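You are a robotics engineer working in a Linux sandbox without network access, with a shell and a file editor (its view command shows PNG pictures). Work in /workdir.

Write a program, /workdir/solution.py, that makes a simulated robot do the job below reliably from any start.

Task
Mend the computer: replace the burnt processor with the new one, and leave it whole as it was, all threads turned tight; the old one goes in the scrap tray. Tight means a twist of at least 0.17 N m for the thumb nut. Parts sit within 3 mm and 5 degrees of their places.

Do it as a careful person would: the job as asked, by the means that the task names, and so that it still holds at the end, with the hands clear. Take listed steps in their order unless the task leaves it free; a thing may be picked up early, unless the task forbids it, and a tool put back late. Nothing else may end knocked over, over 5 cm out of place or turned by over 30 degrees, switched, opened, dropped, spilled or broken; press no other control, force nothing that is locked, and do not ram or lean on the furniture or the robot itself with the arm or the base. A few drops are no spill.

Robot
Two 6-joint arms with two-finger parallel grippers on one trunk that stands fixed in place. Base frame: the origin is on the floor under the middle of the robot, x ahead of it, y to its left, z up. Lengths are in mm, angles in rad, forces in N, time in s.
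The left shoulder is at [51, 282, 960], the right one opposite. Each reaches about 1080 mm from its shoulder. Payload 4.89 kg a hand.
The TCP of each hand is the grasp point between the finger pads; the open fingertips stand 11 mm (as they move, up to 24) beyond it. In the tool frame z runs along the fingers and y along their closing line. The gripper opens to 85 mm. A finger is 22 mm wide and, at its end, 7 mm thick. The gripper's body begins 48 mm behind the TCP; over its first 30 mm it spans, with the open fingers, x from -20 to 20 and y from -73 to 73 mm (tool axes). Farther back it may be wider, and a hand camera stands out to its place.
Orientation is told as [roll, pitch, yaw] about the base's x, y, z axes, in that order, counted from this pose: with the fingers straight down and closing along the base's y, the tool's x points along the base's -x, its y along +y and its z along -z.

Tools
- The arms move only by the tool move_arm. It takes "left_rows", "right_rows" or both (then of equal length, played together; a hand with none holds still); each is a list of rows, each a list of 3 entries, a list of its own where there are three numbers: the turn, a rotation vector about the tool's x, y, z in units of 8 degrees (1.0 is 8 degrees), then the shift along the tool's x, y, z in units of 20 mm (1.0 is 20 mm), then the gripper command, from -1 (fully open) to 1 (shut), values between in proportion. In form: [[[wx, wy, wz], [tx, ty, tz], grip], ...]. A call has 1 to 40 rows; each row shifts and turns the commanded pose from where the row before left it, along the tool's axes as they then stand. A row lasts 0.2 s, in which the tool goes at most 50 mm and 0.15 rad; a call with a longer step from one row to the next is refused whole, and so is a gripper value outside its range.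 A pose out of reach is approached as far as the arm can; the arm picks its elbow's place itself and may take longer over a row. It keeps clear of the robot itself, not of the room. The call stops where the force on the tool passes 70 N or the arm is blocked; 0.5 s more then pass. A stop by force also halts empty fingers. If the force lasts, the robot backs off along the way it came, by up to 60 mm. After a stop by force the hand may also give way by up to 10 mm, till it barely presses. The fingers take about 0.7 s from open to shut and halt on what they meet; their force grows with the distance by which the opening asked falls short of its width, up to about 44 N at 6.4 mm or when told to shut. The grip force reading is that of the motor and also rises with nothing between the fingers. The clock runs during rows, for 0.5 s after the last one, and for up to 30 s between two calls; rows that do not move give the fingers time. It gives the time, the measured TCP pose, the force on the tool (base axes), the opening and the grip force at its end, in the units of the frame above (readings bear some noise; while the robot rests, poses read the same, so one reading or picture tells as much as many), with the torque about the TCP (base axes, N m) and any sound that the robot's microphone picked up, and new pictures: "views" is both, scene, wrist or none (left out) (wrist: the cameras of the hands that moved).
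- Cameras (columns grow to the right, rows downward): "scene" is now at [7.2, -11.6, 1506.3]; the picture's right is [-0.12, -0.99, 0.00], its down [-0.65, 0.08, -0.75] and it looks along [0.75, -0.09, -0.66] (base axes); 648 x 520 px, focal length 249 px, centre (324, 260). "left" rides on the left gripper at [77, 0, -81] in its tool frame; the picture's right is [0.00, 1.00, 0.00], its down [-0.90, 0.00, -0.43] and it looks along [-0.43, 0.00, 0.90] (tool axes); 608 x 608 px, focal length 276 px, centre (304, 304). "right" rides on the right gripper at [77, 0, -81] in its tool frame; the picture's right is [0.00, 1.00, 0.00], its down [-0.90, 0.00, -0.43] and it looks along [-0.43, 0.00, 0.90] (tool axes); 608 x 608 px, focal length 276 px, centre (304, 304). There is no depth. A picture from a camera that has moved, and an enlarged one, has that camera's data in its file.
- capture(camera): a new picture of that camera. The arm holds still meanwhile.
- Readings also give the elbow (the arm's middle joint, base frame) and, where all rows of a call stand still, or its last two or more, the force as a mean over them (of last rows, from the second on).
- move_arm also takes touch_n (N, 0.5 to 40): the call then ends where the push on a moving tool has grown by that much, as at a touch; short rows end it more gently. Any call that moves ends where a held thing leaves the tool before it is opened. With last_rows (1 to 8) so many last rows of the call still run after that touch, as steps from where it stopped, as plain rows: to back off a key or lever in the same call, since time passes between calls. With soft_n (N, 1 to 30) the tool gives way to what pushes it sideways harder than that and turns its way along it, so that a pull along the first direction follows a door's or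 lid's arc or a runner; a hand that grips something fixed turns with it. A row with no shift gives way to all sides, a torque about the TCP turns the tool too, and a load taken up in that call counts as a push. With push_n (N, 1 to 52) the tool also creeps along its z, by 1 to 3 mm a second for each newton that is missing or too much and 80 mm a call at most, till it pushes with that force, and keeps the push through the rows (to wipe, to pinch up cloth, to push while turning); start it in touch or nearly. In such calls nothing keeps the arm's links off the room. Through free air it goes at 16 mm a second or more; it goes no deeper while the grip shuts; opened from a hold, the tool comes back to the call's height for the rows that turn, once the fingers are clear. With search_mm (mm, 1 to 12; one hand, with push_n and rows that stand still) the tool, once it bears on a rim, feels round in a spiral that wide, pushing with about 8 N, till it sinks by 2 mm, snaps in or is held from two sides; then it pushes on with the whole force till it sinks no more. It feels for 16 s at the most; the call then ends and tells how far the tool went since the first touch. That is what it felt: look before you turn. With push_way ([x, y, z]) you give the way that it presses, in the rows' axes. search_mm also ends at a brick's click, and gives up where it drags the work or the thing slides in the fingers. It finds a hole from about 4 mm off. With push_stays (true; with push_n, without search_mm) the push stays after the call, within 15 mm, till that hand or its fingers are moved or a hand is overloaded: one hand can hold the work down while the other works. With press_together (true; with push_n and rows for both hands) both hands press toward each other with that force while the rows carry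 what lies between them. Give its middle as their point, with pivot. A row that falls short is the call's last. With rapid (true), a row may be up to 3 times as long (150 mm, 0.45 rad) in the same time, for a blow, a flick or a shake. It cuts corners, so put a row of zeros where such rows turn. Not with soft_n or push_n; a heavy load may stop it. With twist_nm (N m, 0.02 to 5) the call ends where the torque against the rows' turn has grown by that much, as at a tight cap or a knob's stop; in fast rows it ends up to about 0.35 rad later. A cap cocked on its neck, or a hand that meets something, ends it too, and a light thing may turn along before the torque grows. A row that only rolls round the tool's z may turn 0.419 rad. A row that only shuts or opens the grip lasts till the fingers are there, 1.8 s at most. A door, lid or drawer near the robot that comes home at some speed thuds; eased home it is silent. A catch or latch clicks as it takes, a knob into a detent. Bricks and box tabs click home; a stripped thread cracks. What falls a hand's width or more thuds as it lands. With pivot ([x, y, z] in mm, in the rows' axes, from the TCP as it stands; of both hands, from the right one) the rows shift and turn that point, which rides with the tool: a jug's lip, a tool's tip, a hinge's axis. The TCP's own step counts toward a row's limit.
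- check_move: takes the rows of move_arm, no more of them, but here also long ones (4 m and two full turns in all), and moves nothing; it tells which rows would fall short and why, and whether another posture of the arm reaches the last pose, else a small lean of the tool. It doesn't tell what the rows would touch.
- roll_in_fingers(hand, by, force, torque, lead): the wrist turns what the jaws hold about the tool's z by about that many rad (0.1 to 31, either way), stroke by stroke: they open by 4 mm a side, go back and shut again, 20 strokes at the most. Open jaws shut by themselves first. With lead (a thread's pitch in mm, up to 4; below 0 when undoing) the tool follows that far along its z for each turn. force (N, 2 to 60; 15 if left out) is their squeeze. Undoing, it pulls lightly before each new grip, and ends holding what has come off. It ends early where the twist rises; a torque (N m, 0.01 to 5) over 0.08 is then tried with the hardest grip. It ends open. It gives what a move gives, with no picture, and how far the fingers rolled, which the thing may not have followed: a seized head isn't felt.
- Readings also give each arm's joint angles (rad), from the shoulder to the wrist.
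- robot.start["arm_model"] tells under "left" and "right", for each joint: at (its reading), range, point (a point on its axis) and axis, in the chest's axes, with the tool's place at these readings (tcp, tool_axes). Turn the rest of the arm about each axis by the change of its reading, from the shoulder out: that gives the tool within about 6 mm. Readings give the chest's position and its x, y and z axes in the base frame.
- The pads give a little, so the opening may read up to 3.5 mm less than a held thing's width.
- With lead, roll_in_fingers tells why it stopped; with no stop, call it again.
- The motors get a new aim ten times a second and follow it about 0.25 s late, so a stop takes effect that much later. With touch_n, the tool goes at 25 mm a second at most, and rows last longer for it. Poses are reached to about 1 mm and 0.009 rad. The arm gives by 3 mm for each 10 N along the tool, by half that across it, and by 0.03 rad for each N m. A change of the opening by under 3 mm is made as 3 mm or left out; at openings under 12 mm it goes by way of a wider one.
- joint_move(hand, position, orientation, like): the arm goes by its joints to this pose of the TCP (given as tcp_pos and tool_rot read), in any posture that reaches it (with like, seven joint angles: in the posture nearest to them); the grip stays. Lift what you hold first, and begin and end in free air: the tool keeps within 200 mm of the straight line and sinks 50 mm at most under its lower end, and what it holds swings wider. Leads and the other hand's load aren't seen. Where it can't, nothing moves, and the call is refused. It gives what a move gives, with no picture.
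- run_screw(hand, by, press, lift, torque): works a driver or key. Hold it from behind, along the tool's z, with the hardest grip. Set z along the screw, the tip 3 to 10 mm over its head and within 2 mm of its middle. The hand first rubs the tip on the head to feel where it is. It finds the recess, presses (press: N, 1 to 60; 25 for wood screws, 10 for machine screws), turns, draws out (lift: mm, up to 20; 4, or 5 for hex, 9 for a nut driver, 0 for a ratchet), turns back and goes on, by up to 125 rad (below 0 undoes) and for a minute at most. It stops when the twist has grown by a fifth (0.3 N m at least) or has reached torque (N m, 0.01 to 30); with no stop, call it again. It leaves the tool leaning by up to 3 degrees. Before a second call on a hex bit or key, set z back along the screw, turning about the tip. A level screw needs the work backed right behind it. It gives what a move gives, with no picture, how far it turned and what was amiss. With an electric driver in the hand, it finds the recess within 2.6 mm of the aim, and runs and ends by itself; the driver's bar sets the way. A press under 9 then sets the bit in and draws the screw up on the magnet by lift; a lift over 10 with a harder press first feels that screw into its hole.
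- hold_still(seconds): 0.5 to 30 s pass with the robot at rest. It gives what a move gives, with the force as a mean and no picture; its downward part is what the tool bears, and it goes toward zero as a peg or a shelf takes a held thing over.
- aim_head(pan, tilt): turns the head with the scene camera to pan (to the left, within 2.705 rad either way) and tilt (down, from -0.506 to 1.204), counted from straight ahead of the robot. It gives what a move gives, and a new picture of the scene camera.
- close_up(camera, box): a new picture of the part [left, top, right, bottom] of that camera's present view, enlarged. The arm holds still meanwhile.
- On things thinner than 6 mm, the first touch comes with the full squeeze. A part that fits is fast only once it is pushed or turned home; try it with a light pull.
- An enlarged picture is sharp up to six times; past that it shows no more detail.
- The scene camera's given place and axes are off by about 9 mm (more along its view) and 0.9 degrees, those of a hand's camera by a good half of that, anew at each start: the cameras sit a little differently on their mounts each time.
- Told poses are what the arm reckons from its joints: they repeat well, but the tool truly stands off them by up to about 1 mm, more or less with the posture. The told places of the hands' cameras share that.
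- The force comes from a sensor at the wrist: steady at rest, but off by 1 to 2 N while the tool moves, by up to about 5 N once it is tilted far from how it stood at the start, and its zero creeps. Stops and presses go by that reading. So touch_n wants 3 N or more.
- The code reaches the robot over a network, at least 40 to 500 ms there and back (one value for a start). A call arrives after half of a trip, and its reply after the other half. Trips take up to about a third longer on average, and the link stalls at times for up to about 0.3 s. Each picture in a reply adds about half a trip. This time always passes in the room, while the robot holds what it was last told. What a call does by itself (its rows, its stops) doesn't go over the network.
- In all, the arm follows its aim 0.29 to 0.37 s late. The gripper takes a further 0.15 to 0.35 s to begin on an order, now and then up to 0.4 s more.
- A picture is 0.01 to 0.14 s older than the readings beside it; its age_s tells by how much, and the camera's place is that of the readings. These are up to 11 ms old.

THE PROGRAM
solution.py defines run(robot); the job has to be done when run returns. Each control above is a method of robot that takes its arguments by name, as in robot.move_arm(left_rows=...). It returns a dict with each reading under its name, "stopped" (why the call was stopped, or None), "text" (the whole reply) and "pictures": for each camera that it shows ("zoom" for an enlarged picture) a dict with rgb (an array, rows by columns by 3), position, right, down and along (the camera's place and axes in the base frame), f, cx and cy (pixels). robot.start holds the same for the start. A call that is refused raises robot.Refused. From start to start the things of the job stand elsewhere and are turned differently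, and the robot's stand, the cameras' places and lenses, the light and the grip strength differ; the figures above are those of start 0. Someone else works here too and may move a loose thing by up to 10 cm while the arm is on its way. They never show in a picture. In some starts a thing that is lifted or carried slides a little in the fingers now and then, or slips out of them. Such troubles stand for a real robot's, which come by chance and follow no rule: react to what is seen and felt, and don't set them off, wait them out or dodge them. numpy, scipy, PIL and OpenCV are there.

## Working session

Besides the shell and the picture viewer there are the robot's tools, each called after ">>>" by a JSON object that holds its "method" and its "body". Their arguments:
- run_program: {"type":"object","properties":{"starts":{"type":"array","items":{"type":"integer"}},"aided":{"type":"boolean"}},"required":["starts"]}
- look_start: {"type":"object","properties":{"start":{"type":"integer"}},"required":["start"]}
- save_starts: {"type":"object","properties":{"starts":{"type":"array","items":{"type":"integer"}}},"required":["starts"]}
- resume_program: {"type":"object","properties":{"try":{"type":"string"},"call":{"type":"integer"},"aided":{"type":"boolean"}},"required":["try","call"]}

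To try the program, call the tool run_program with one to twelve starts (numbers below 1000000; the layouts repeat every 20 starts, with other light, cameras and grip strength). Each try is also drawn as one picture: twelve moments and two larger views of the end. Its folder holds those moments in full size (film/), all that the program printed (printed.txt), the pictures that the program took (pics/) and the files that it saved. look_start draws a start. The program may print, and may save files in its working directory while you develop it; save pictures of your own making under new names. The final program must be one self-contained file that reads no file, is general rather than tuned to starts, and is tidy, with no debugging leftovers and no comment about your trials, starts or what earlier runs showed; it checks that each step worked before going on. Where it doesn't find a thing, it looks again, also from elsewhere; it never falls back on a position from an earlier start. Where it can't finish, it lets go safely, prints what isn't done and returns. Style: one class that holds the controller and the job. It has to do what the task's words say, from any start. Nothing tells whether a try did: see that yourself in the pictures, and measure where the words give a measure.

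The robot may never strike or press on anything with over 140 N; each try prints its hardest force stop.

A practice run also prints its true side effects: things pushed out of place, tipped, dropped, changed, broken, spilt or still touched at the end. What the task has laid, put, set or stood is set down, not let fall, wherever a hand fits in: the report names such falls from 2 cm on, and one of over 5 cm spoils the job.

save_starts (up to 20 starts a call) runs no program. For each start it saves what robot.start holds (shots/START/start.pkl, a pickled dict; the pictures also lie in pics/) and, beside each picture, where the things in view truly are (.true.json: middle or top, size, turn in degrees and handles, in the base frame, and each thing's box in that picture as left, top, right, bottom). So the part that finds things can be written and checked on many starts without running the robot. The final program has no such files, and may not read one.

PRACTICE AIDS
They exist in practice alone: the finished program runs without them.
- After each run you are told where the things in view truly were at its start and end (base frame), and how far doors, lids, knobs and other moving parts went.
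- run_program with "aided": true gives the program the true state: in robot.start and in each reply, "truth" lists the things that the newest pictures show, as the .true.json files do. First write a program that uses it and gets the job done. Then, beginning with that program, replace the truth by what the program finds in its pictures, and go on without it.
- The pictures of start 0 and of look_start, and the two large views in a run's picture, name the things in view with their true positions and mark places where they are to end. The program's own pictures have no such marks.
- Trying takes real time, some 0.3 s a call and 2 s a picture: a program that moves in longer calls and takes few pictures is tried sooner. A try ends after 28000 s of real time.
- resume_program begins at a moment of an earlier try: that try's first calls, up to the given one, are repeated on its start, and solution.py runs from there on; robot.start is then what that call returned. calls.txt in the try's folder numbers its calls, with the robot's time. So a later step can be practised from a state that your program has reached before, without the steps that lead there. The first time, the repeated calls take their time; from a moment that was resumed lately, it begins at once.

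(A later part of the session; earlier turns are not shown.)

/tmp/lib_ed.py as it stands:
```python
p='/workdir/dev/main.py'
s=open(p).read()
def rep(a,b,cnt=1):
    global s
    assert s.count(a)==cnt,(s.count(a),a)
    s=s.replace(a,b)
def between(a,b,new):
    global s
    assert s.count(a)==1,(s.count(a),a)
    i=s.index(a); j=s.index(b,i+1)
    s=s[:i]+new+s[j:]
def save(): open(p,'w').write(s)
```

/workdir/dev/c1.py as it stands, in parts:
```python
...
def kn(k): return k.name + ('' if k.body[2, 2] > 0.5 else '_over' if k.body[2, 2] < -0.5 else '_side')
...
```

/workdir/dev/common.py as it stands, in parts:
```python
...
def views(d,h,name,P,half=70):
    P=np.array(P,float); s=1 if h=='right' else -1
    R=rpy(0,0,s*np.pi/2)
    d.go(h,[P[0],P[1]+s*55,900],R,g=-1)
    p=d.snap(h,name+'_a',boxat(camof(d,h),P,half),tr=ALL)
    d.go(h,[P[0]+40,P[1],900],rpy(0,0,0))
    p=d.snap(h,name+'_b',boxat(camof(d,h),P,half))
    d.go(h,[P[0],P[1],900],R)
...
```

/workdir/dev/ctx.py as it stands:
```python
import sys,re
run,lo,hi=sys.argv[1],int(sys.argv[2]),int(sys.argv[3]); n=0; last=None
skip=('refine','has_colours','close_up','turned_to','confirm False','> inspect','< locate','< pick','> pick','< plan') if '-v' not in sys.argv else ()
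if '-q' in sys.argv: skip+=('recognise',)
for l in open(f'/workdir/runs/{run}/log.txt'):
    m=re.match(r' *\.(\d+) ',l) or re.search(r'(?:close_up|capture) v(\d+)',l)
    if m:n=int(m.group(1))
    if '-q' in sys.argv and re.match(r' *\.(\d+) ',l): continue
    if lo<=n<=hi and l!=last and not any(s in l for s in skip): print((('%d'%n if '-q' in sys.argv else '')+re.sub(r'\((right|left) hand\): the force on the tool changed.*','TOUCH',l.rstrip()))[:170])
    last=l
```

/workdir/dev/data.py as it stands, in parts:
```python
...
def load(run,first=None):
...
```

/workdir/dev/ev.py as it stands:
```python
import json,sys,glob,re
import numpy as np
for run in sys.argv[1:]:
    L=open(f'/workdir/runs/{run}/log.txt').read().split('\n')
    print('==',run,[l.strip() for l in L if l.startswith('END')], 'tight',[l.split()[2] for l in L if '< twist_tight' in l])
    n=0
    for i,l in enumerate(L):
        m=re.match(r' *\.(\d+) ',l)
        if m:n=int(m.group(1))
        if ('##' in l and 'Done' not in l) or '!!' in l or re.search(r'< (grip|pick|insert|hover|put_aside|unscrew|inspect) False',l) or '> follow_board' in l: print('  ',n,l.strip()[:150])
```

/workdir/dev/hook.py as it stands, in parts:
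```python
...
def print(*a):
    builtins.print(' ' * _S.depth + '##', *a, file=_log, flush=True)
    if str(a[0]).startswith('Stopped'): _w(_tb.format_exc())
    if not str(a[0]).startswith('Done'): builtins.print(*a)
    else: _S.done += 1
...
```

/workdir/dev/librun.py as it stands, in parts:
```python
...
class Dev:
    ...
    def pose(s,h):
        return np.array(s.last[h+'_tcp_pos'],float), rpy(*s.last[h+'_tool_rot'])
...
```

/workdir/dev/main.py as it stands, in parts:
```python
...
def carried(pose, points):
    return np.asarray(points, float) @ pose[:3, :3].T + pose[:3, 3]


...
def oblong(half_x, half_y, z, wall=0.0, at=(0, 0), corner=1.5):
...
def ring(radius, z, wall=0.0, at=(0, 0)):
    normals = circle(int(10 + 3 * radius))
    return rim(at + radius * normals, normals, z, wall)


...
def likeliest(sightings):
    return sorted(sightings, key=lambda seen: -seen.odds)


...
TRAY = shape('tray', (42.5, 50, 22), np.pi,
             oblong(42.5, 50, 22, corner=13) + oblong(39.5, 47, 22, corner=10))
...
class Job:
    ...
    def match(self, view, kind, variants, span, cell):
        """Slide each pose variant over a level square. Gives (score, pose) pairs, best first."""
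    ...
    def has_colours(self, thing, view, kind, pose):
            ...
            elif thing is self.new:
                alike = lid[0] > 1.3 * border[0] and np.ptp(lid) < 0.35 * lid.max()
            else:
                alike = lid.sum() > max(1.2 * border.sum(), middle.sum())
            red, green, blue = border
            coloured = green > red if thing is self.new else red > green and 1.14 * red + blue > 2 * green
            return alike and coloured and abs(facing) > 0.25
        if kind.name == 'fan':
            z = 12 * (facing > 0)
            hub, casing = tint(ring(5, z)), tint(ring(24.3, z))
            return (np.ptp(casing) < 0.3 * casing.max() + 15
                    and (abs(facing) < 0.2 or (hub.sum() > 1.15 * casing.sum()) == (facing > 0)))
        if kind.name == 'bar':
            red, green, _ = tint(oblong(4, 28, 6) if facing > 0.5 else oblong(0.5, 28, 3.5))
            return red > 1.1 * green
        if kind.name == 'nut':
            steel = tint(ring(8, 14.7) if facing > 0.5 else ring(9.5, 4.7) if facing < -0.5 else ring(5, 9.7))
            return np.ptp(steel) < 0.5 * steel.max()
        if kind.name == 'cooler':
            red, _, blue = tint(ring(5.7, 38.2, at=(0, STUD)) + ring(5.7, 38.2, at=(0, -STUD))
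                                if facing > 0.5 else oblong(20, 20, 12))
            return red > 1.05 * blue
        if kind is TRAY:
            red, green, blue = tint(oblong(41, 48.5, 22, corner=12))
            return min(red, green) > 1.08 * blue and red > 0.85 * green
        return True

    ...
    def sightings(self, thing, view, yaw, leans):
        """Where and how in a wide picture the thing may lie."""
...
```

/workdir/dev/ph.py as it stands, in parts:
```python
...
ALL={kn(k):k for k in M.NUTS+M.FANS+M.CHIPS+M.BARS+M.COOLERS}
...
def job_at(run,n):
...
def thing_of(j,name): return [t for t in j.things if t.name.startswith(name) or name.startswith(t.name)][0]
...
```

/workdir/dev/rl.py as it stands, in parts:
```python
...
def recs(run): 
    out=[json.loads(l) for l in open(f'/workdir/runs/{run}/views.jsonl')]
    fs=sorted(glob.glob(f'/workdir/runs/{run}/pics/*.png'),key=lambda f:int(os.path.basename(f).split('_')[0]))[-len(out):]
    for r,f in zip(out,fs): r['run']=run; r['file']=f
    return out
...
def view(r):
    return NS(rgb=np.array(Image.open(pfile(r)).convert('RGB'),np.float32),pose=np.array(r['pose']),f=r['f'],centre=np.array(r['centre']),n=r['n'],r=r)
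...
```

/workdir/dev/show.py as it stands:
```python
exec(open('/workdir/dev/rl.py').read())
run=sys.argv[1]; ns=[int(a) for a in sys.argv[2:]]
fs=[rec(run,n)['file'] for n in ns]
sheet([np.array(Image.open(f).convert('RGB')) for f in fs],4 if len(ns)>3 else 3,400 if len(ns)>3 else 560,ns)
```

```bash
cd /workdir; python3 dev/show.py 031_start64 211 213 215 221 223 225 263 266; python3 dev/ctx.py 031_start64 208 300 -q | cut -c1-220 | head -60; grep -o '"n": [0-9]*, "what": "[a-z_]*"' runs/031_start64/views.jsonl | awk '{print $2 substr($4,2,2)}' | sed -n '42,52p' | tr '\n' ' '
```

```text
208 < hover False
208< put_aside False
208> locate fan
219 < inspect False fan[-65.3 95.5 80.0 y0.0 l-0.0,0.1]TRUE[-60.4 20.0 56..97 y-2 t39]
219 ## Looking for the fan.
219 > search fan gen 0.00 (0)
221  < capture v221
223  < capture v223
225  < capture v225
227  < capture v227
229  < capture v229
231  < capture v231
233  < inspect False fan[-65.3 95.5 80.0 y0.0 l-0.0,0.1]TRUE[-60.4 20.0 56..97 y-2 t39]
235  < capture v235
237  < inspect False fan[-65.3 95.5 80.0 y0.0 l-0.0,0.1]TRUE[-60.4 20.0 56..97 y-2 t39]
239  < capture v239
239  < inspect False fan[-65.3 95.5 80.0 y0.0 l-0.0,0.1]TRUE[-60.4 20.0 56..97 y-2 t39]
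249  < inspect False fan[-65.3 95.5 80.0 y0.0 l-0.0,0.1]TRUE[-60.4 20.0 56..97 y-2 t39]
259  < inspect False fan[-65.3 95.5 80.0 y0.0 l-0.0,0.1]TRUE[-60.4 20.0 56..97 y-2 t39]
261  < capture v261
268   < confirm True fan_side[-0.0 -98.1 9.1 y0.7 l-4.9,2.6]TRUE[-60.4 20.0 56..97 y-2 t39]
268  < inspect True fan_side[-0.0 -98.1 9.1 y0.7 l-4.9,2.6]TRUE[-60.4 20.0 56..97 y-2 t39]
268 < search True
268 > grip fan left [0.0 6.1 37.1 y-90.0 l-17.2,0.0] None
271 < grip False
271> locate fan
283 < inspect False fan_side[-0.0 -98.1 9.1 y0.7 l-4.9,2.6]TRUE[-60.4 20.0 56..97 y-2 t39]
283 ## Looking for the fan.
283 > search fan gen 0.01 (0)
285  < capture v285
288  < capture v288
290  < capture v290
292  < capture v292
294  < capture v294
296  < capture v296
298  < capture v298
300  < capture v300
188,cl 194,cl 196,cl 199,cl 211,cl 213,cl 215,cl 217,cl 219,cl 221,ca 223,ca 
```

View /tmp/m.png

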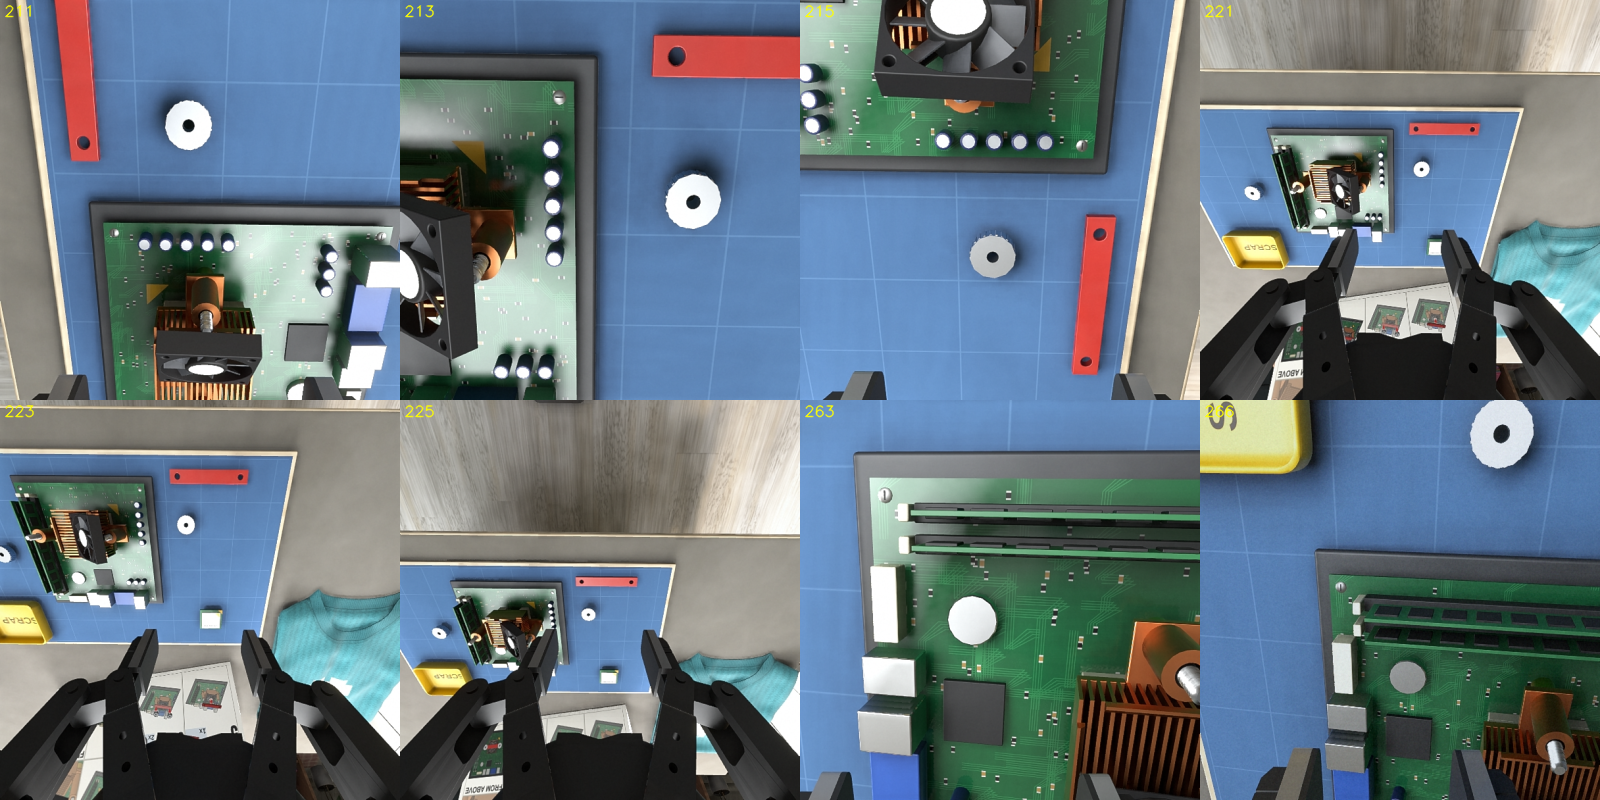

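```bash
cd /workdir; cat > dev/land.py <<'EOF'
import sys,re,glob,json
import numpy as np
from numpy.linalg import norm
TN = {'new processor': 'new proc', 'burnt processor': 'burnt', 'cooler': 'copper', 'fan': 'fan', 'clamp bar': 'bar', 'first nut': 'nut', 'second nut': 'nut'}
rows=[]
for r in sorted(glob.glob('/workdir/runs/*')):
    if r[14:17]<'019': continue
    try: L=open(r+'/log.txt').read().split('\n'); V=[json.loads(l) for l in open(r+'/views.jsonl')]; S=[json.loads(l) for l in open(r+'/states.jsonl')]
    except: continue
    n=0
    for i,l in enumerate(L):
        m=re.match(r' *\.(\d+) ',l)
        if m:n=int(m.group(1))
        if 'has slipped' in l:
            test=any('TEST DROP' in x for x in L[max(0,i-6):i])
            name=l.split('The ')[1].split(' has')[0]
            k=['b','t','new processor','burnt processor','cooler','fan','clamp bar','first nut','second nut'].index(name)
            aft=[s for s in S if s['n']>=n]; bef=[s for s in S if s['n']<n]
            if not aft: continue
            stop=np.array(aft[0]['things'][k][1])[:3,3]
            key={'fan':'fan','cooler':'cooler','clamp bar':'bar'}.get(name,'nut' if 'nut' in name else 'chip')
            frm=np.array([x for x in L[:i] if 'confirm True '+key in x][-1].split('[')[1].split(' y')[0].split(),float)
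            tr=None
            for v in V:
                if v['n']>n and v['org'] is not None:
                    c=[t for t in v['truth'] if TN[name] in t['name'] and 'centre' in t]
                    if 'nut' in name:
                        o=np.array(aft[0]['things'][15-k][1])[:2,3]; c=[t for t in c if norm(np.array(t['centre'])[:2]-v['org'][:2]-o)>5]
                    if c: tr=np.array(c[0]['centre'])-v['org']; tilt=c[0]['tilt']; break
            if tr is None:
                for x in L[i:i+900]:
                    if '< inspect True '+key in x: tr=np.array(x.split('[')[1].split(' y')[0].split(),float); tilt='?'; break
            if tr is None: continue
            d=(stop-frm)[:2]; D=norm(d); u=d/max(D,1e-6); e=(tr-stop)[:2]
            rows.append((test,r[14:],name,D,e@u,e@[-u[1],u[0]],stop[2],tilt,tr))
for t in sorted(rows,key=lambda t:t[:2]): print('T' if t[0] else 'N','%-13s %-16s way %3.0f along %4.0f across %4.0f z %3.0f tilt %s'%t[1:8],t[8].round())
EOF
python3 dev/land.py
```

```text
N 020_start19   fan              way   3 along   -3 across   -0 z  45 tilt 0 [-114.  191.    6.]
N 025_start21   burnt processor  way 131 along  -79 across   39 z  63 tilt 180 [  4. -14.  22.]
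N 025_start25   fan              way 129 along  -15 across  -11 z  54 tilt 0 [-45. 115.   6.]
N 025_start27   burnt processor  way   0 along  -36 across    3 z  97 tilt 22 [-25.  -8.  26.]
N 025_start31   cooler           way 163 along  -11 across  -83 z  54 tilt 90 [-138. -155.   28.]
N 025_start32   fan              way 153 along  -46 across   -0 z  46 tilt 9 [-89. 103.  18.]
N 026_start20   burnt processor  way   1 along    0 across    2 z 100 tilt 166 [-35. -39.  23.]
N 026_start32   new processor    way   0 along   -1 across   -1 z  45 tilt 0 [-10. 144.   3.]
N 028_start100  second nut       way  46 along  -20 across    1 z 101 tilt ? [-56. -16.  75.]
N 028_start100  clamp bar        way   0 along    1 across    1 z  45 tilt ? [-116. -185.    0.]
N 028_start105  second nut       way   1 along    0 across    1 z  45 tilt ? [-69. 146.   0.]
N 028_start110  new processor    way 242 along    1 across   -8 z  51 tilt ? [-66.   1.  24.]
N 028_start113  new processor    way 143 along  -44 across  -27 z  94 tilt ? [  4. 113.   0.]
N 028_start113  cooler           way   0 along   -1 across    0 z  46 tilt ? [-114.  176.    0.]
N 030_start46   first nut        way  91 along  -12 across    0 z  45 tilt 0 [-32. 116.   7.]
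N 030_start46   new processor    way   0 along    1 across    3 z  47 tilt 0 [ 94. 170.  11.]
N 031_start60   burnt processor  way   1 along   -7 across   -4 z  96 tilt 0 [-65.  -5.  31.]
N 031_start64   first nut        way  87 along    0 across    1 z   0 tilt 0 [-71. 129.   7.]
N 031_start65   cooler           way 105 along  -56 across    1 z  98 tilt 10 [-101. -139.   27.]
N 031_start66   cooler           way 183 along    0 across    0 z  19 tilt 0 [-115.  176.   19.]
N 031_start70   cooler           way 165 along  -75 across  -14 z  97 tilt 47 [ -76. -104.   50.]
N 031_start71   clamp bar        way   0 along   -0 across   -0 z  91 tilt 0 [-59.   0.  72.]
T 025_start20   burnt processor  way 104 along  -30 across  -12 z  63 tilt 64 [-21. -64.  35.]
T 025_start22   fan              way 172 along  -61 across   -5 z  46 tilt 90 [-86. 109.  25.]
T 025_start22   second nut       way 154 along  -30 across   -1 z  97 tilt 44 [-83.  15.  78.]
T 025_start23   clamp bar        way 189 along  -76 across   -4 z  45 tilt 33 [ -87. -110.   31.]
T 025_start24   first nut        way  24 along  193 across   -4 z  97 tilt 90 [-193.  212.    3.]
T 025_start25   second nut       way 186 along  -16 across   -8 z  97 tilt 90 [ -73.  -30. -737.]
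T 025_start26   second nut       way  89 along  -25 across    0 z 101 tilt 0 [-84.  17.  76.]
T 025_start26   burnt processor  way 207 along  -36 across  -30 z  48 tilt 180 [  28. -150.    3.]
T 025_start27   burnt processor  way 171 along  -28 across   22 z  48 tilt 13 [  74. -112.    7.]
T 025_start27   first nut        way  41 along  -20 across  -26 z  82 tilt 90 [-93. 106.  12.]
T 025_start30   fan              way 239 along -129 across  -17 z  98 tilt 172 [-50. 131.  10.]
T 025_start30   clamp bar        way  91 along  -81 across   -0 z  98 tilt 0 [-69. 150.   3.]
T 025_start30   first nut        way  29 along    4 across  -20 z  45 tilt 152 [-124.   93.   12.]
T 025_start32   burnt processor  way 228 along  -73 across    5 z  48 tilt 27 [  45. -115.   12.]
T 025_start32   new processor    way 227 along  -77 across    1 z  97 tilt 19 [-7. 57. 25.]
T 025_start32   first nut        way  45 along  -25 across    1 z  91 tilt 0 [-66. 111.   7.]
T 025_start35   clamp bar        way 168 along  -69 across   20 z  45 tilt 90 [-49. 101.  24.]
T 025_start35   fan              way  98 along  -89 across   -2 z  81 tilt 13 [-60.  10.  69.]
T 026_start20   burnt processor  way 104 along  -50 across    4 z  63 tilt 166 [-22. -38.  23.]
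T 026_start22   fan              way 174 along  -66 across    2 z  45 tilt 9 [-91. 103.  18.]
T 026_start22   second nut       way 152 along  -21 across   -0 z  97 tilt 4 [-80.   8.  76.]
T 026_start24   first nut        way  23 along  143 across  886 z  97 tilt 90 [-850. -390. -737.]
T 026_start25   second nut       way 185 along -905 across -919 z  97 tilt 90 [-1253.   444.  -737.]
T 026_start26   second nut       way  88 along  -27 across    1 z 102 tilt 0 [-83.  15.  76.]
T 026_start26   burnt processor  way 206 along  -39 across   -0 z  49 tilt 138 [  48. -128.   13.]
T 026_start32   burnt processor  way 229 along  -74 across   -1 z  48 tilt 25 [  39. -119.   11.]
T 026_start32   new processor    way 227 along  -49 across   -5 z  97 tilt 19 [-31.  40.  26.]
T 026_start32   first nut        way  44 along  -23 across   -1 z  92 tilt 0 [-68. 109.   7.]
T 026_start33   fan              way 165 along  -32 across   25 z  46 tilt 180 [ -80. -133.    6.]
T 026_start33   new processor    way 201 along -102 across  -11 z  99 tilt 3 [ 16. 103.  10.]
T 026_start33   cooler           way 101 along  -95 across    1 z  77 tilt 0 [-112.  215.   19.]
T 026_start34   second nut       way 116 along  -86 across    1 z 101 tilt 0 [-118.  102.    7.]
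T 026_start35   clamp bar        way 164 along  -77 across  -37 z  45 tilt 17 [-5. 78. 18.]
T 026_start35   fan              way  98 along  -90 across   -4 z  81 tilt 15 [-58.   9.  68.]
T 026_start35   new processor    way 344 along    0 across   -5 z  61 tilt 0 [ -29. -153.    3.]
T 026_start36   burnt processor  way 166 along  -97 across   14 z  63 tilt 166 [ -5. -43.  23.]
T 030_start40   first nut        way 189 along  -24 across   16 z  45 tilt 90 [ -52. -123.   12.]
T 030_start40   burnt processor  way  83 along  -61 across   -2 z  80 tilt 9 [-47. -18.  31.]
T 030_start40   new processor    way 121 along  -77 across   -0 z  48 tilt 0 [ 49. 183.   3.]
T 030_start41   fan              way 238 along -119 across  -15 z  97 tilt 157 [-50. 121.  15.]
T 030_start42   burnt processor  way 227 along  -40 across  -17 z  48 tilt 45 [  47. -155.   16.]
T 030_start43   first nut        way  89 along   -7 across    1 z  45 tilt 0 [-30. 119.   7.]
T 030_start43   second nut       way  83 along  -72 across    2 z  97 tilt 180 [ -71. -144.    7.]
T 030_start44   fan              way 142 along  -13 across  -39 z  45 tilt 161 [-28. 132.  14.]
T 030_start45   second nut       way 125 along  -35 across    0 z 101 tilt 0 [-64.  48.  97.]
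T 030_start45   fan              way 190 along  -96 across  -14 z  97 tilt 38 [-79.  95.  20.]
T 030_start46   clamp bar        way 193 along  -85 across   -2 z  45 tilt 37 [ -92. -103.   33.]
T 030_start46   fan              way  96 along  -83 across   -2 z  97 tilt 14 [-56. -13.  70.]
T 030_start47   first nut        way  63 along   67 across   40 z  45 tilt 90 [-48. 178.  12.]
T 030_start47   clamp bar        way 198 along  -37 across  -94 z  45 tilt 0 [-204. -118.   -6.]
T 030_start47   new processor    way 126 along  -65 across   -1 z  79 tilt 0 [ 50. 125.   3.]
T 030_start49   second nut       way  67 along  124 across  -14 z  59 tilt 0 [ -90. -231.    7.]
T 030_start50   burnt processor  way 191 along  -40 across   15 z  51 tilt 31 [  49. -106.   13.]
T 030_start50   cooler           way 120 along  -72 across   -1 z  98 tilt 10 [-100. -139.   28.]
T 030_start52   burnt processor  way 248 along  -88 across   28 z  48 tilt 151 [  65. -104.   11.]
T 030_start55   burnt processor  way 104 along  -41 across   -6 z  63 tilt 47 [-24. -52.  34.]
T 031_start61   first nut        way  78 along  -17 across   -0 z  45 tilt 0 [-37.  99.   7.]
T 031_start62   cooler           way  91 along  -83 across   12 z  97 tilt 43 [-74.   4.  75.]
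T 031_start62   clamp bar        way 124 along  -75 across   -1 z  97 tilt 10 [-112. -140.   12.]
T 031_start63   fan              way 239 along -122 across  -20 z  97 tilt 157 [-54. 125.  15.]
T 031_start64   fan              way  96 along  -76 across   -0 z  80 tilt 39 [-60.  20.  77.]
T 031_start65   second nut       way  41 along  -30 across   -1 z 101 tilt 52 [-59. -31.  86.]
T 031_start65   first nut        way  91 along  -18 across    1 z  45 tilt 0 [-24. 106.   7.]
T 031_start65   clamp bar        way 174 along  -52 across   36 z  45 tilt 180 [-141.   98.    3.]
T 031_start66   second nut       way  69 along  131 across   -5 z  59 tilt 0 [ -83. -240.    7.]
T 031_start66   clamp bar        way  95 along  -54 across    3 z  96 tilt 9 [ -34. -145.   11.]
T 031_start67   new processor    way 201 along -110 across  -22 z  99 tilt 0 [ 14. 117.   3.]
T 031_start67   clamp bar        way 123 along  -87 across   22 z  98 tilt 0 [-137. -143.    3.]
T 031_start67   first nut        way  37 along  -14 across    1 z  68 tilt 44 [-32. 108.  10.]
T 031_start68   first nut        way  94 along  -20 across    1 z  45 tilt 0 [-33. 112.   7.]
T 031_start68   clamp bar        way 198 along  -57 across  -31 z  46 tilt 0 [-138. -121.    3.]
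T 031_start68   new processor    way 126 along  -74 across    1 z  79 tilt 0 [ 57. 131.   3.]
T 031_start69   second nut       way 114 along  -15 across   -2 z  45 tilt 0 [ -70. -140.    7.]
T 031_start70   second nut       way  46 along  -10 across   -2 z  75 tilt 27 [-51. -77.  50.]
T 031_start70   clamp bar        way 100 along -100 across    1 z  81 tilt 0 [-60.   0.  72.]
T 031_start70   cooler           way 196 along -107 across   -2 z  99 tilt 51 [ -88. -103.   51.]
T 031_start71   second nut       way  31 along   77 across  -20 z  97 tilt 180 [ -47. -151.    7.]
T 031_start71   cooler           way 115 along -164 across  550 z  96 tilt 0 [-571. -209. -730.]
```

```bash
cd /workdir; python3 dev/ev.py 031_start70 | tail -42 | cut -c1-140; grep -n -E "confirm True cooler|> grip cooler|< grip|> drag|< plan|slipped" runs/031_start70/log.txt | tail -22 | cut -c1-170; grep -o '"n": [0-9]*, "what": "[a-z_]*"' runs/031_start70/views.jsonl | awk '{print $2 substr($4,2,2)}' | tail -22 | tr '\n' ' '
```

```text
== 031_start70 ['END t 2255.9 wall 3587.220232963562'] tight []
   113 ## TEST DROP second nut row 9
   116 ## The second nut has slipped out of the fingers.
   117 < hover False
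   117 < put_aside False
   204 ## TEST DROP clamp bar row 4
   207 ## The clamp bar has slipped out of the fingers.
   208 < hover False
   208 < put_aside False
   212 < inspect False bar[-99.5 91.8 81.0 y0.0 l-0.0,0.1]TRUE[-60.4 0.0 69..75 y0 t0]
   212 ## Looking for the clamp bar.
   369 ## The cooler has slipped out of the fingers.
   370 < hover False
   370 < insert False
   383 < inspect False cooler[-68.4 -27.7 97.3 y-0.1 l0.2,0.1]TRUE[-76.4 -104.0 -1..101 y-7 t47]
   383 ## Looking for the cooler.
   409 < inspect False cooler[-68.4 -27.7 97.3 y-0.1 l0.2,0.1]TRUE[-76.4 -104.0 -1..101 y-7 t47]
   419 < inspect False cooler[-68.4 -27.7 97.3 y-0.1 l0.2,0.1]TRUE[-76.4 -104.0 -1..101 y-7 t47]
   429 < inspect False cooler[-68.4 -27.7 97.3 y-0.1 l0.2,0.1]TRUE[-76.4 -104.0 -1..101 y-7 t47]
   446 < inspect False cooler[-68.4 -27.7 97.3 y-0.1 l0.2,0.1]TRUE[-76.4 -104.0 -1..101 y-7 t47]
   459 < inspect False cooler[-68.4 -27.7 97.3 y-0.1 l0.2,0.1]TRUE[-76.4 -104.0 -1..101 y-7 t47]
   472 < inspect False cooler[-68.4 -27.7 97.3 y-0.1 l0.2,0.1]TRUE[-76.4 -104.0 -1..101 y-7 t47]
   482 < inspect False cooler[-68.4 -27.7 97.3 y-0.1 l0.2,0.1]TRUE[-76.4 -104.0 -1..101 y-7 t47]
   492 < inspect False cooler[-68.4 -27.7 97.3 y-0.1 l0.2,0.1]TRUE[-76.4 -104.0 -1..101 y-7 t47]
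   494 < inspect False cooler[-68.4 -27.7 97.3 y-0.1 l0.2,0.1]TRUE[-76.4 -104.0 -1..101 y-7 t47]
   504 < inspect False cooler[-68.4 -27.7 97.3 y-0.1 l0.2,0.1]TRUE[-76.4 -104.0 -1..101 y-7 t47]
   504 < inspect False cooler[-68.4 -27.7 97.3 y-0.1 l0.2,0.1]TRUE[-76.4 -104.0 -1..101 y-7 t47]
   504 < inspect False cooler[-68.4 -27.7 97.3 y-0.1 l0.2,0.1]TRUE[-76.4 -104.0 -1..101 y-7 t47]
   506 < inspect False cooler[-68.4 -27.7 97.3 y-0.1 l0.2,0.1]TRUE[-76.4 -104.0 -1..101 y-7 t47]
   538 ## TEST DROP cooler row 8
   541 ## The cooler has slipped out of the fingers.
   542 < hover False
   542 < insert False
   555 < inspect False cooler[-60.2 0.6 98.5 y0.0 l0.2,-0.1]TRUE[-88.4 -103.0 0..102 y180 t51]
   555 ## Looking for the cooler.
   576 ## Stopped: the cooler is out of reach
   576 ## Not done: put back the cooler; put back the fan; put back the clamp bar; put back the first nut; put back the second nut; tighten 
1057: < grip True hold [0.4 0.0 -22.8 y-90.0 l-0.0,-0.0]
1109:  < confirm True cooler[-115.6 -185.8 0.0 y-0.1 l0.0,0.0]TRUE[-115.4 -186.0 0..38 y0 t0]
1112:< plan (right,[0.0 0.0 30.7 y90.0 l0.0,0.0]) 
1114: > grip cooler right [0.0 0.0 30.7 y90.0 l0.0,0.0] None
1118:  < confirm True cooler[-115.7 -185.8 0.0 y-0.1 l0.0,0.0]TRUE[-115.4 -186.0 0..38 y0 t0]
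1123: < grip True hold [-0.7 0.0 -30.5 y-89.9 l0.0,0.1]
1131:  ## The cooler has slipped out of the fingers.
3267:   < confirm True cooler[-76.3 -90.1 36.6 y174.1 l46.4,4.2]TRUE[-76.4 -104.0 -1..101 y-7 t47]
3271:< plan None 
3272:< plan (right,[-0.0 -2.9 32.1 y90.0 l8.6,-0.0]) 
3274: > grip cooler right [-0.0 -2.9 32.1 y90.0 l8.6,-0.0] None
3279:  < confirm True cooler[-75.9 -90.1 36.4 y173.9 l46.4,3.7]TRUE[-76.4 -104.0 -1..101 y-7 t47]
3284: < grip True hold [-2.6 0.0 -33.1 y-90.0 l0.2,8.7]
3328:  < confirm True cooler[-115.7 -187.5 0.0 y0.7 l0.0,0.0]TRUE[-116.4 -188.0 0..38 y181 t0]
3331:< plan (right,[0.0 0.0 30.7 y90.0 l0.0,0.0]) 
3333: > grip cooler right [0.0 0.0 30.7 y90.0 l0.0,0.0] None
3337:  < confirm True cooler[-115.8 -187.5 0.0 y0.6 l0.0,0.0]TRUE[-116.4 -188.0 0..38 y181 t0]
3342: < grip True hold [0.5 0.0 -29.9 y-90.0 l0.0,0.1]
3352:  ## The cooler has slipped out of the fingers.
3778:   < confirm True cooler_side[71.4 -203.4 0.1 y2.5 l3.0,20.3]TRUE[-88.4 -103.0 0..102 y180 t51]
3783: < plan None 
3784: > drag cooler
511,cl 513,cl 516,cl 523,cl 529,cl 531,cl 533,cl 545,cl 547,cl 551,cl 554,cl 556,cl 558,ca 560,ca 562,ca 564,ca 567,ca 569,cl 571,cl 573,cl 575,cl 577,cl 
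```

```bash
cd /workdir; python3 dev/show.py 031_start70 545 547 558 560 569 571 575 577; python3 dev/ctx.py 031_start70 556 580 -q | cut -c1-220 | head -40
```

```text
556 < inspect False cooler[-60.2 0.6 98.5 y0.0 l0.2,-0.1]TRUE[-88.4 -103.0 0..102 y180 t51]
556 ## Looking for the cooler.
556 > search cooler gen 0.00 (0)
558  < capture v558
560  < capture v560
562  < capture v562
564  < capture v564
567  < capture v567
577   < confirm True cooler_side[71.4 -203.4 0.1 y2.5 l3.0,20.3]TRUE[-88.4 -103.0 0..102 y180 t51]
577  < inspect True cooler_side[71.4 -203.4 0.1 y2.5 l3.0,20.3]TRUE[-88.4 -103.0 0..102 y180 t51]
577 < search True
577> turn_up cooler
577 > drag cooler
577## Stopped: the cooler is out of reach
577Traceback (most recent call last):
577  File "solution.py", line 1577, in run
577    action(*arguments)
577    ~~~~~~^^^^^^^^^^^^
577  File "solution.py", line 1520, in fit_in
577    self.turn_up(part)
577    ~~~~~~~~~~~~^^^^^^
577  File "solution.py", line 1663, in g
577    try: r = f(self, *a, **k)
577             ~^^^^^^^^^^^^^^^
577  File "solution.py", line 1455, in turn_up
577    self.shift_aside(part)
577    ~~~~~~~~~~~~~~~~^^^^^^
577  File "solution.py", line 1444, in shift_aside
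577    self.drag(part)
577    ~~~~~~~~~^^^^^^
577  File "solution.py", line 1663, in g
577    try: r = f(self, *a, **k)
577             ~^^^^^^^^^^^^^^^
577  File "solution.py", line 1428, in drag
577    raise RuntimeError('the %s is out of reach' % part.name)
577RuntimeError: the cooler is out of reach
577
577## Not done: put back the cooler; put back the fan; put back the clamp bar; put back the first nut; put back the second nut; tighten the first nut; tighten the second 
578END t 2255.9 wall 3587.220232963562
```

View /tmp/m.png

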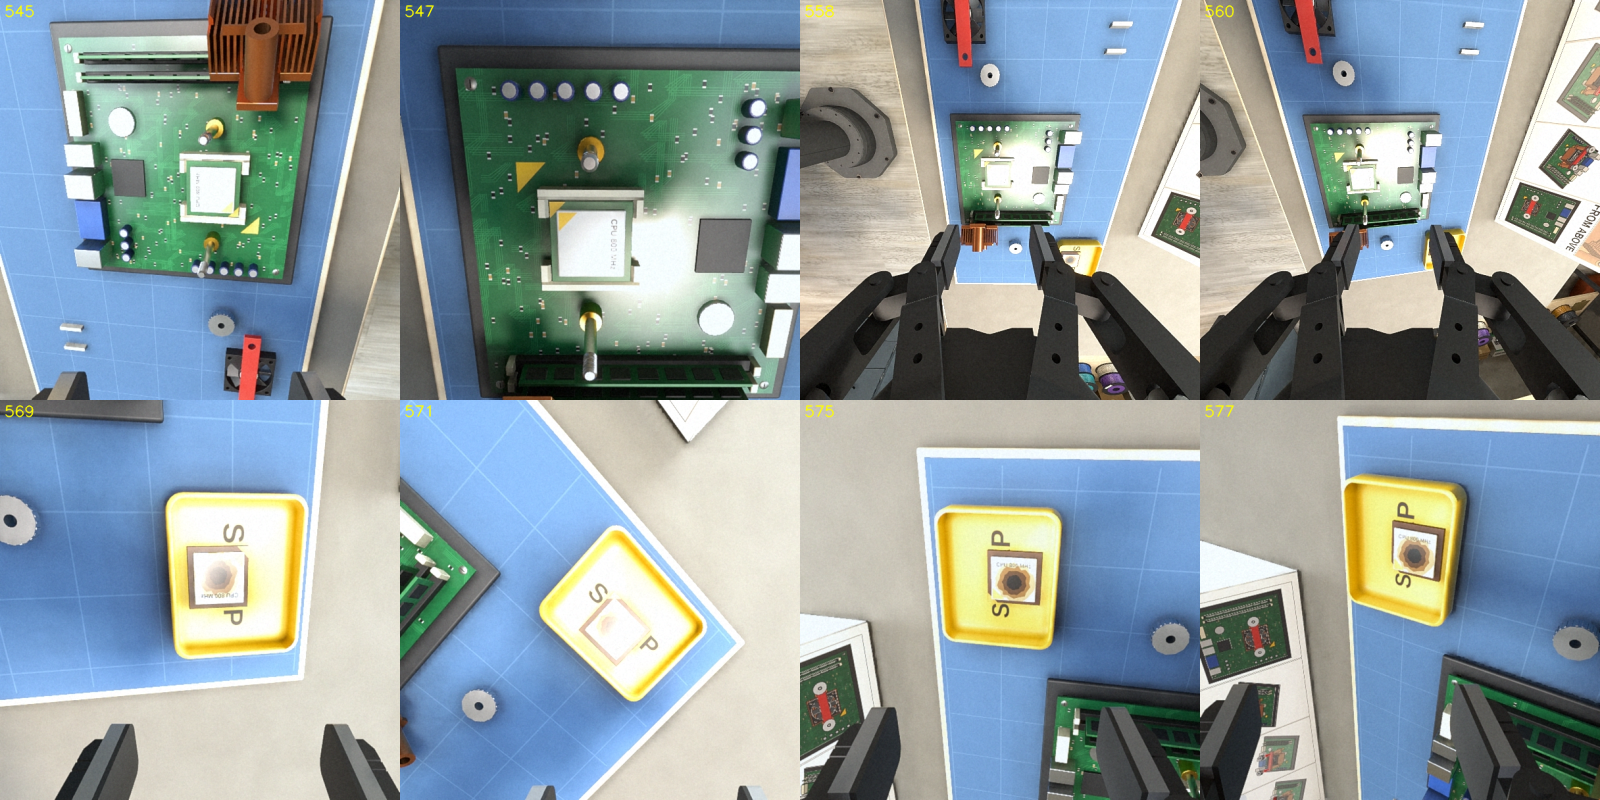

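```bash
cd /workdir; python3 dev/ctx.py 031_start70 208 262 -q | cut -c1-200 | head -50; grep -o '"n": [0-9]*, "what": "[a-z_]*"' runs/031_start70/views.jsonl | awk '{print $2 substr($4,2,2)}' | sed -n '40,66p' | tr '\n' ' '
```

```text
208 < hover False
208< put_aside False
208> locate clamp bar
213 < inspect False bar[-99.5 91.8 81.0 y0.0 l-0.0,0.1]TRUE[-60.4 0.0 69..75 y0 t0]
213 ## Looking for the clamp bar.
213 > search clamp bar gen 0.00 (0)
215  < capture v215
217  < capture v217
219  < capture v219
221  < capture v221
223  < capture v223
225  < capture v225
234   < confirm True bar_side[-162.2 218.6 0.0 y0.1 l0.0,0.0]TRUE[-60.4 0.0 69..75 y0 t0]
234  < inspect True bar_side[-162.2 218.6 0.0 y0.1 l0.0,0.0]TRUE[-60.4 0.0 69..75 y0 t0]
234 < search True
234## Done: take off the clamp bar
234> locate fan
238  < confirm True fan[-59.6 0.2 55.8 y0.0 l0.0,0.0]TRUE[-60.4 0.0 56..68 y0 t0]
238 < inspect True fan[-59.6 0.2 55.8 y0.0 l0.0,0.0]TRUE[-60.4 0.0 56..68 y0 t0]
238 > grip fan left [0.0 0.0 27.1 y-90.0 l0.0,0.0] None
241  < confirm True fan[-59.6 0.3 55.8 y0.0 l0.0,0.0]TRUE[-60.4 0.0 56..68 y0 t0]
243  < lower 0.28 at [-59.7 0.6 83.2 y-90.0 l0.2,-0.1] goal [-59.6 0.3 82.9 y-90.0 l0.0,0.0]
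244 < grip True hold [0.4 0.0 -27.5 y90.0 l-0.1,-0.2]
245> put_aside
245 > hover [-100.0 190.0 0.0 y0.0 l0.0,0.0] 17
249  < check_hold None hold [0.6 0.1 -27.7 y90.1 l-0.0,-0.1] at [-100.2 190.5 16.9 y0.1 l0.5,0.1]TRUE[-100.4 191.0 17..30 y0 t0]
249 < hover True
249 > touch_down [-100.0 190.0 0.0 y0.0 l0.0,0.0]
251  < lower 3.99 at [-100.2 191.2 27.7 y-90.0 l-0.0,0.0] goal [-100.1 190.6 23.7 y-90.0 l0.1,-0.0]
251 < touch_down -0.01
252< put_aside True
252## Done: take off the fan
252> locate cooler
257  < confirm True cooler[-59.8 0.3 30.3 y-0.1 l0.0,0.0]TRUE[-60.4 0.0 30..69 y0 t0]
257 < inspect True cooler[-59.8 0.3 30.3 y-0.1 l0.0,0.0]TRUE[-60.4 0.0 30..69 y0 t0]
257 > grip cooler left [0.0 0.0 30.7 y90.0 l0.0,0.0] None
259  < confirm True cooler[-59.8 0.3 30.3 y-0.1 l0.0,0.0]TRUE[-60.4 0.0 30..69 y0 t0]
261  < lower 0.07 at [-59.9 1.2 61.1 y89.9 l-0.1,0.1] goal [-59.8 0.3 61.0 y89.9 l0.0,0.0]
262 < grip True hold [-0.8 0.0 -30.5 y-90.0 l-0.1,-0.1]
144,cl 189,cl 195,cl 197,cl 199,cl 211,cl 213,cl 215,ca 217,ca 219,ca 221,ca 223,ca 225,ca 228,cl 230,cl 232,cl 234,cl 236,cl 238,cl 241,cl 249,cl 255,cl 257,cl 259,cl 267,cl 274,cl 276,cl 
```

```bash
cd /workdir; python3 dev/show.py 031_start70 211 215 221 225 228 230 232 234; python3 dev/ctx.py 031_start70 226 234 -v | grep -E "recognise|v2[23][0-9],v" | cut -c1-260
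```

```text
   < recognise (<bar_side [-164.6 221.1 0.0 y179.9 l0.0,0.0] 0.77>)
   < recognise ()
   < refine <bar_side [-161.9 221.7 -5.6 y-179.9 l0.0,0.0] 0.43> (v228,v230)bar_side
   < recognise ()
   < refine <bar_side [-161.5 221.2 -0.3 y180.0 l0.0,-10.9] 0.50> (v228,v232)bar_side
   < recognise (<bar_side [-162.1 218.6 0.0 y0.2 l0.0,0.0] 0.84>,<bar_side [-165.8 214.7 16.0 y-179.9 l0.0,0.0] 0.85>)
   < refine <bar_side [-162.6 221.0 2.4 y-179.6 l1.0,-11.8] 0.77> (v228,v234)bar_side
   < refine <bar_side [-162.2 218.6 0.0 y0.1 l0.0,0.0] 0.73> (v234,v232)bar_side
   < refine <bar_side [-163.0 217.0 6.6 y-179.9 l0.0,0.0] 0.35> (v234,v232)bar_side
```

View /tmp/m.png

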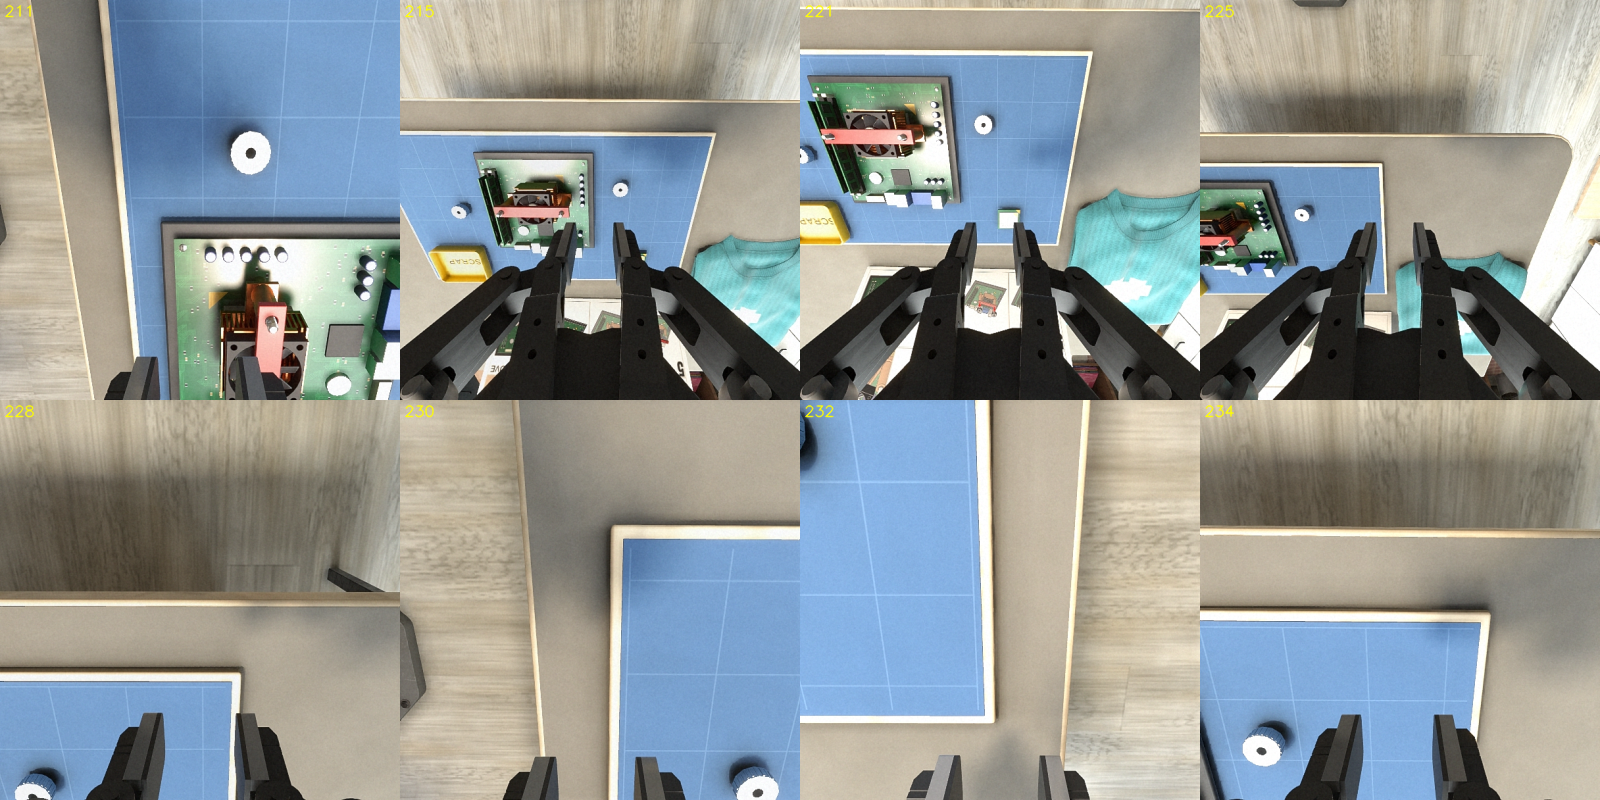

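```bash
cd /workdir; export OMP_NUM_THREADS=1; python3 dev/ph.py > /tmp/ph.txt; head -1 /tmp/ph.txt; cat > /tmp/t11.py <<'EOF'
exec(open('/workdir/dev/ph.py').read().split("if __name__=='__main__':\n    S")[0])
from multiprocessing import Pool
S=[s for s in pickle.load(open('/tmp/ph.pkl','rb')) if s['kind'].startswith(('bar','cooler'))]
def one(run):
    R={r['n']:r for r in recs(run)}; out=[]
    for s in S:
        if s['run']!=run: continue
        k=ALL[s['kind']]; body=s['pose']@k.body; ts=[]
        for n in s['views']:
            v=view(R[n]); eye=M.carried(inv(body),v.pose[:3,3]); facing=eye[2]/norm(eye)
            tint=lambda rows: J.tint(v,body,np.array(rows)[:,0])
            if k.name=='bar': t=tint(M.oblong(4,28,6) if facing>0.5 else M.oblong(0.5,28,3.5)); t2=t
            else: t=tint(M.ring(5.7,38.2,at=(0,42))+M.ring(5.7,38.2,at=(0,-42)) if facing>0.5 else M.oblong(20,20,12)); t2=tint(M.oblong(20,20,12)+M.oblong(10,10,18))
            ts.append((t,t2))
        out.append((s,ts))
    return out
if __name__=='__main__':
    with Pool(2) as p: res=sum(p.map(one,sorted({s['run'] for s in S}),1),[])
    pickle.dump(res,open('/tmp/tints.pkl','wb'))
    for name in('bar','cooler'):
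        rows=[(s,np.array(ts)) for s,ts in res if s['kind'].startswith(name)]
        ok=[(s,t) for s,t in rows if s['ok'] or s['run'][:3]=='028']
        for w in (0,1)[:1+(name=='cooler')]:
            rg=np.array([t[:,w,0]/t[:,w,1] for s,t in ok]); print(name,w,len(ok),'r/g each',np.percentile(rg,(0,0.5,2,10,50)).round(2),'best of pair',np.percentile(rg.max(1),(0,0.5,2,10,50)).round(2))
        for s,t in rows:
            if not(s['ok'] or s['run'][:3]=='028') or '_' in s['kind'] or (t[:,1,0]/t[:,1,1]).min()<1.25: print('  ',s['run'],s['kind'],s['ok'],s['views'],t[:,0].round().tolist(),(t[:,:,0]/t[:,:,1]).round(2).tolist())
EOF
python3 /tmp/t11.py
```

```text
1745
bar 0 203 r/g each [1.36 1.55 1.72 1.91 2.42] best of pair [1.6  1.89 1.99 2.19 2.59]
   025_start35 bar_side False (198, 196) [[237.0, 109.0, 102.0], [254.0, 94.0, 84.0]] [[2.1600000858306885, 2.1600000858306885], [2.690000057220459, 2.690000057220459]]
   025_start35 bar_side True (209, 207) [[248.0, 112.0, 103.0], [222.0, 95.0, 84.0]] [[2.2100000381469727, 2.2100000381469727], [2.3399999141693115, 2.3399999141693115]]
   031_start70 bar_side False (234, 232) [[229.0, 204.0, 165.0], [122.0, 109.0, 91.0]] [[1.1200000047683716, 1.1200000047683716], [1.1200000047683716, 1.1200000047683716]]
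cooler 0 210 r/g each [1.   1.01 1.1  1.22 1.48] best of pair [1.1  1.11 1.22 1.35 1.58]
cooler 1 210 r/g each [1.22 1.28 1.47 1.75 2.76] best of pair [1.52 1.57 1.65 2.21 3.37]
   029_start31 cooler_side True (241, 239) [[246.0, 152.0, 88.0], [224.0, 135.0, 77.0]] [[1.6200000047683716, 1.6100000143051147], [1.649999976158142, 1.6399999856948853]]
   029_start31 cooler_side True (245, 243) [[240.0, 148.0, 85.0], [233.0, 144.0, 82.0]] [[1.6200000047683716, 1.6100000143051147], [1.6200000047683716, 1.6200000047683716]]
   031_start65 cooler True (318, 316) [[216.0, 159.0, 108.0], [255.0, 228.0, 199.0]] [[1.3600000143051147, 3.990000009536743], [1.1200000047683716, 1.2300000190734863]]
   031_start65 cooler True (333, 331) [[256.0, 256.0, 239.0], [256.0, 222.0, 161.0]] [[1.0, 1.2200000286102295], [1.149999976158142, 1.5199999809265137]]
   031_start70 cooler_side False (573, 577) [[247.0, 240.0, 163.0], [243.0, 230.0, 149.0]] [[1.0299999713897705, 1.0299999713897705], [1.059999942779541, 1.0499999523162842]]
   031_start71 cooler_side False (487, 489) [[139.0, 137.0, 126.0], [141.0, 139.0, 127.0]] [[1.0199999809265137, 1.0199999809265137], [1.0199999809265137, 1.0199999809265137]]
```

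```bash
cd /workdir; export OMP_NUM_THREADS=1; cat > /tmp/e4.py <<'EOF'
exec(open('/tmp/lib_ed.py').read())
rep("return red > 1.1 * green","return red > 1.28 * green")
between("            red, _, blue = tint(ring(5.7, 38.2","        if kind is TRAY:","""            red, green, _ = tint(oblong(20, 20, 12) + oblong(10, 10, 18))
            return red > 1.17 * green
""")
rep("            z = 12 * (facing > 0)\n","            z = np.interp(facing, (-0.2, 0.2), (0, 12))\n")
save()
EOF
python3 /tmp/e4.py; cat > /tmp/t12.py <<'EOF'
exec(open('/workdir/dev/ph.py').read().split("if __name__=='__main__':\n    S")[0])
run,name,ns,leans=sys.argv[1],sys.argv[2],eval(sys.argv[3]),eval(sys.argv[4])
for n in ns:
    r=rec(run,n); j=job_at(run,n); th=thing_of(j,name); th.fallen=True
    t0=time.time(); f=M.likeliest(j.sightings(th,view(r),0.0,leans))
    print(n,'%.0fs'%(time.time()-t0),[(kn(s.kind),tw(s.pose).round().astype(int).tolist(),round(float(s.odds),2)) for s in f[:4]])
EOF
python3 /tmp/t12.py 031_start70 clamp 215,217,219,221,223,225 "(0,)" & python3 /tmp/t12.py 031_start64 fan 221,223,225 "(0,)"; wait;  python3 /tmp/t12.py 031_start64 fan 221,223,225 "(0.5,)"
```

```text
221 2s [('fan', [12, -44, 5, 0, 0, -6], 0.54), ('fan', [14, -45, 3, 0, 0, -1], 0.54), ('fan_side', [-165, 216, 0, 0, 0, -89], 0.31), ('fan_side', [-165, 218, 0, 0, 0, -91], 0.27)]
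223 2s [('fan', [86, 174, 0, 0, 0, 1], 0.62), ('fan_side', [-122, 17, 51, 0, 0, -89], 0.46), ('fan_side', [-122, 30, 53, 0, 0, -89], 0.42), ('fan_side', [-17, 80, 4, 0, 0, 8], 0.4)]
225 1s [('fan_over', [-99, 55, 23, 0, 0, 4], 0.54), ('fan_over', [-100, 55, 23, 0, 0, 1], 0.41), ('fan_side', [-159, 194, 0, 0, 0, 95], 0.4), ('fan_side', [-356, 5, 0, 0, 0, 176], 0.03)]
215 2s [('bar', [-60, 1, 70, 0, 0, 0], 0.68), ('bar', [-37, -24, 32, 0, 0, 0], 0.5)]
217 2s []
219 2s []
221 2s []
223 4s [('bar', [-52, -6, 49, 0, 0, 0], 0.47), ('bar', [-44, -15, 29, 0, 0, 0], 0.31), ('bar_side', [-40, -27, -12, 0, 0, 180], 0.27)]
225 1s []
221 11s [('fan', [-55, 21, 62, 36, -2, -3], 0.64), ('fan_side', [-195, 16, 10, -20, 14, 90], 0.42), ('fan_over', [-82, -28, 85, 33, -2, 6], 0.42), ('fan_over', [-41, -34, 71, 25, -14, 22], 0.39)]
223 8s [('fan_side', [-142, 21, 45, -15, 18, 90], 0.52), ('fan_side', [-150, 192, 9, 9, 18, 89], 0.51), ('fan_side', [-148, 31, 18, -8, 20, 90], 0.49), ('fan_side', [-150, 205, 9, 10, 18, 89], 0.42)]
225 5s [('fan_side', [-164, 115, 37, -27, -8, 86], 0.44), ('fan_side', [-140, 190, 13, 23, -10, 98], 0.42), ('fan_over', [-151, -11, 17, 2, 28, -7], 0.42), ('fan', [-141, 195, -9, -1, 28, 0], 0.33)]
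```

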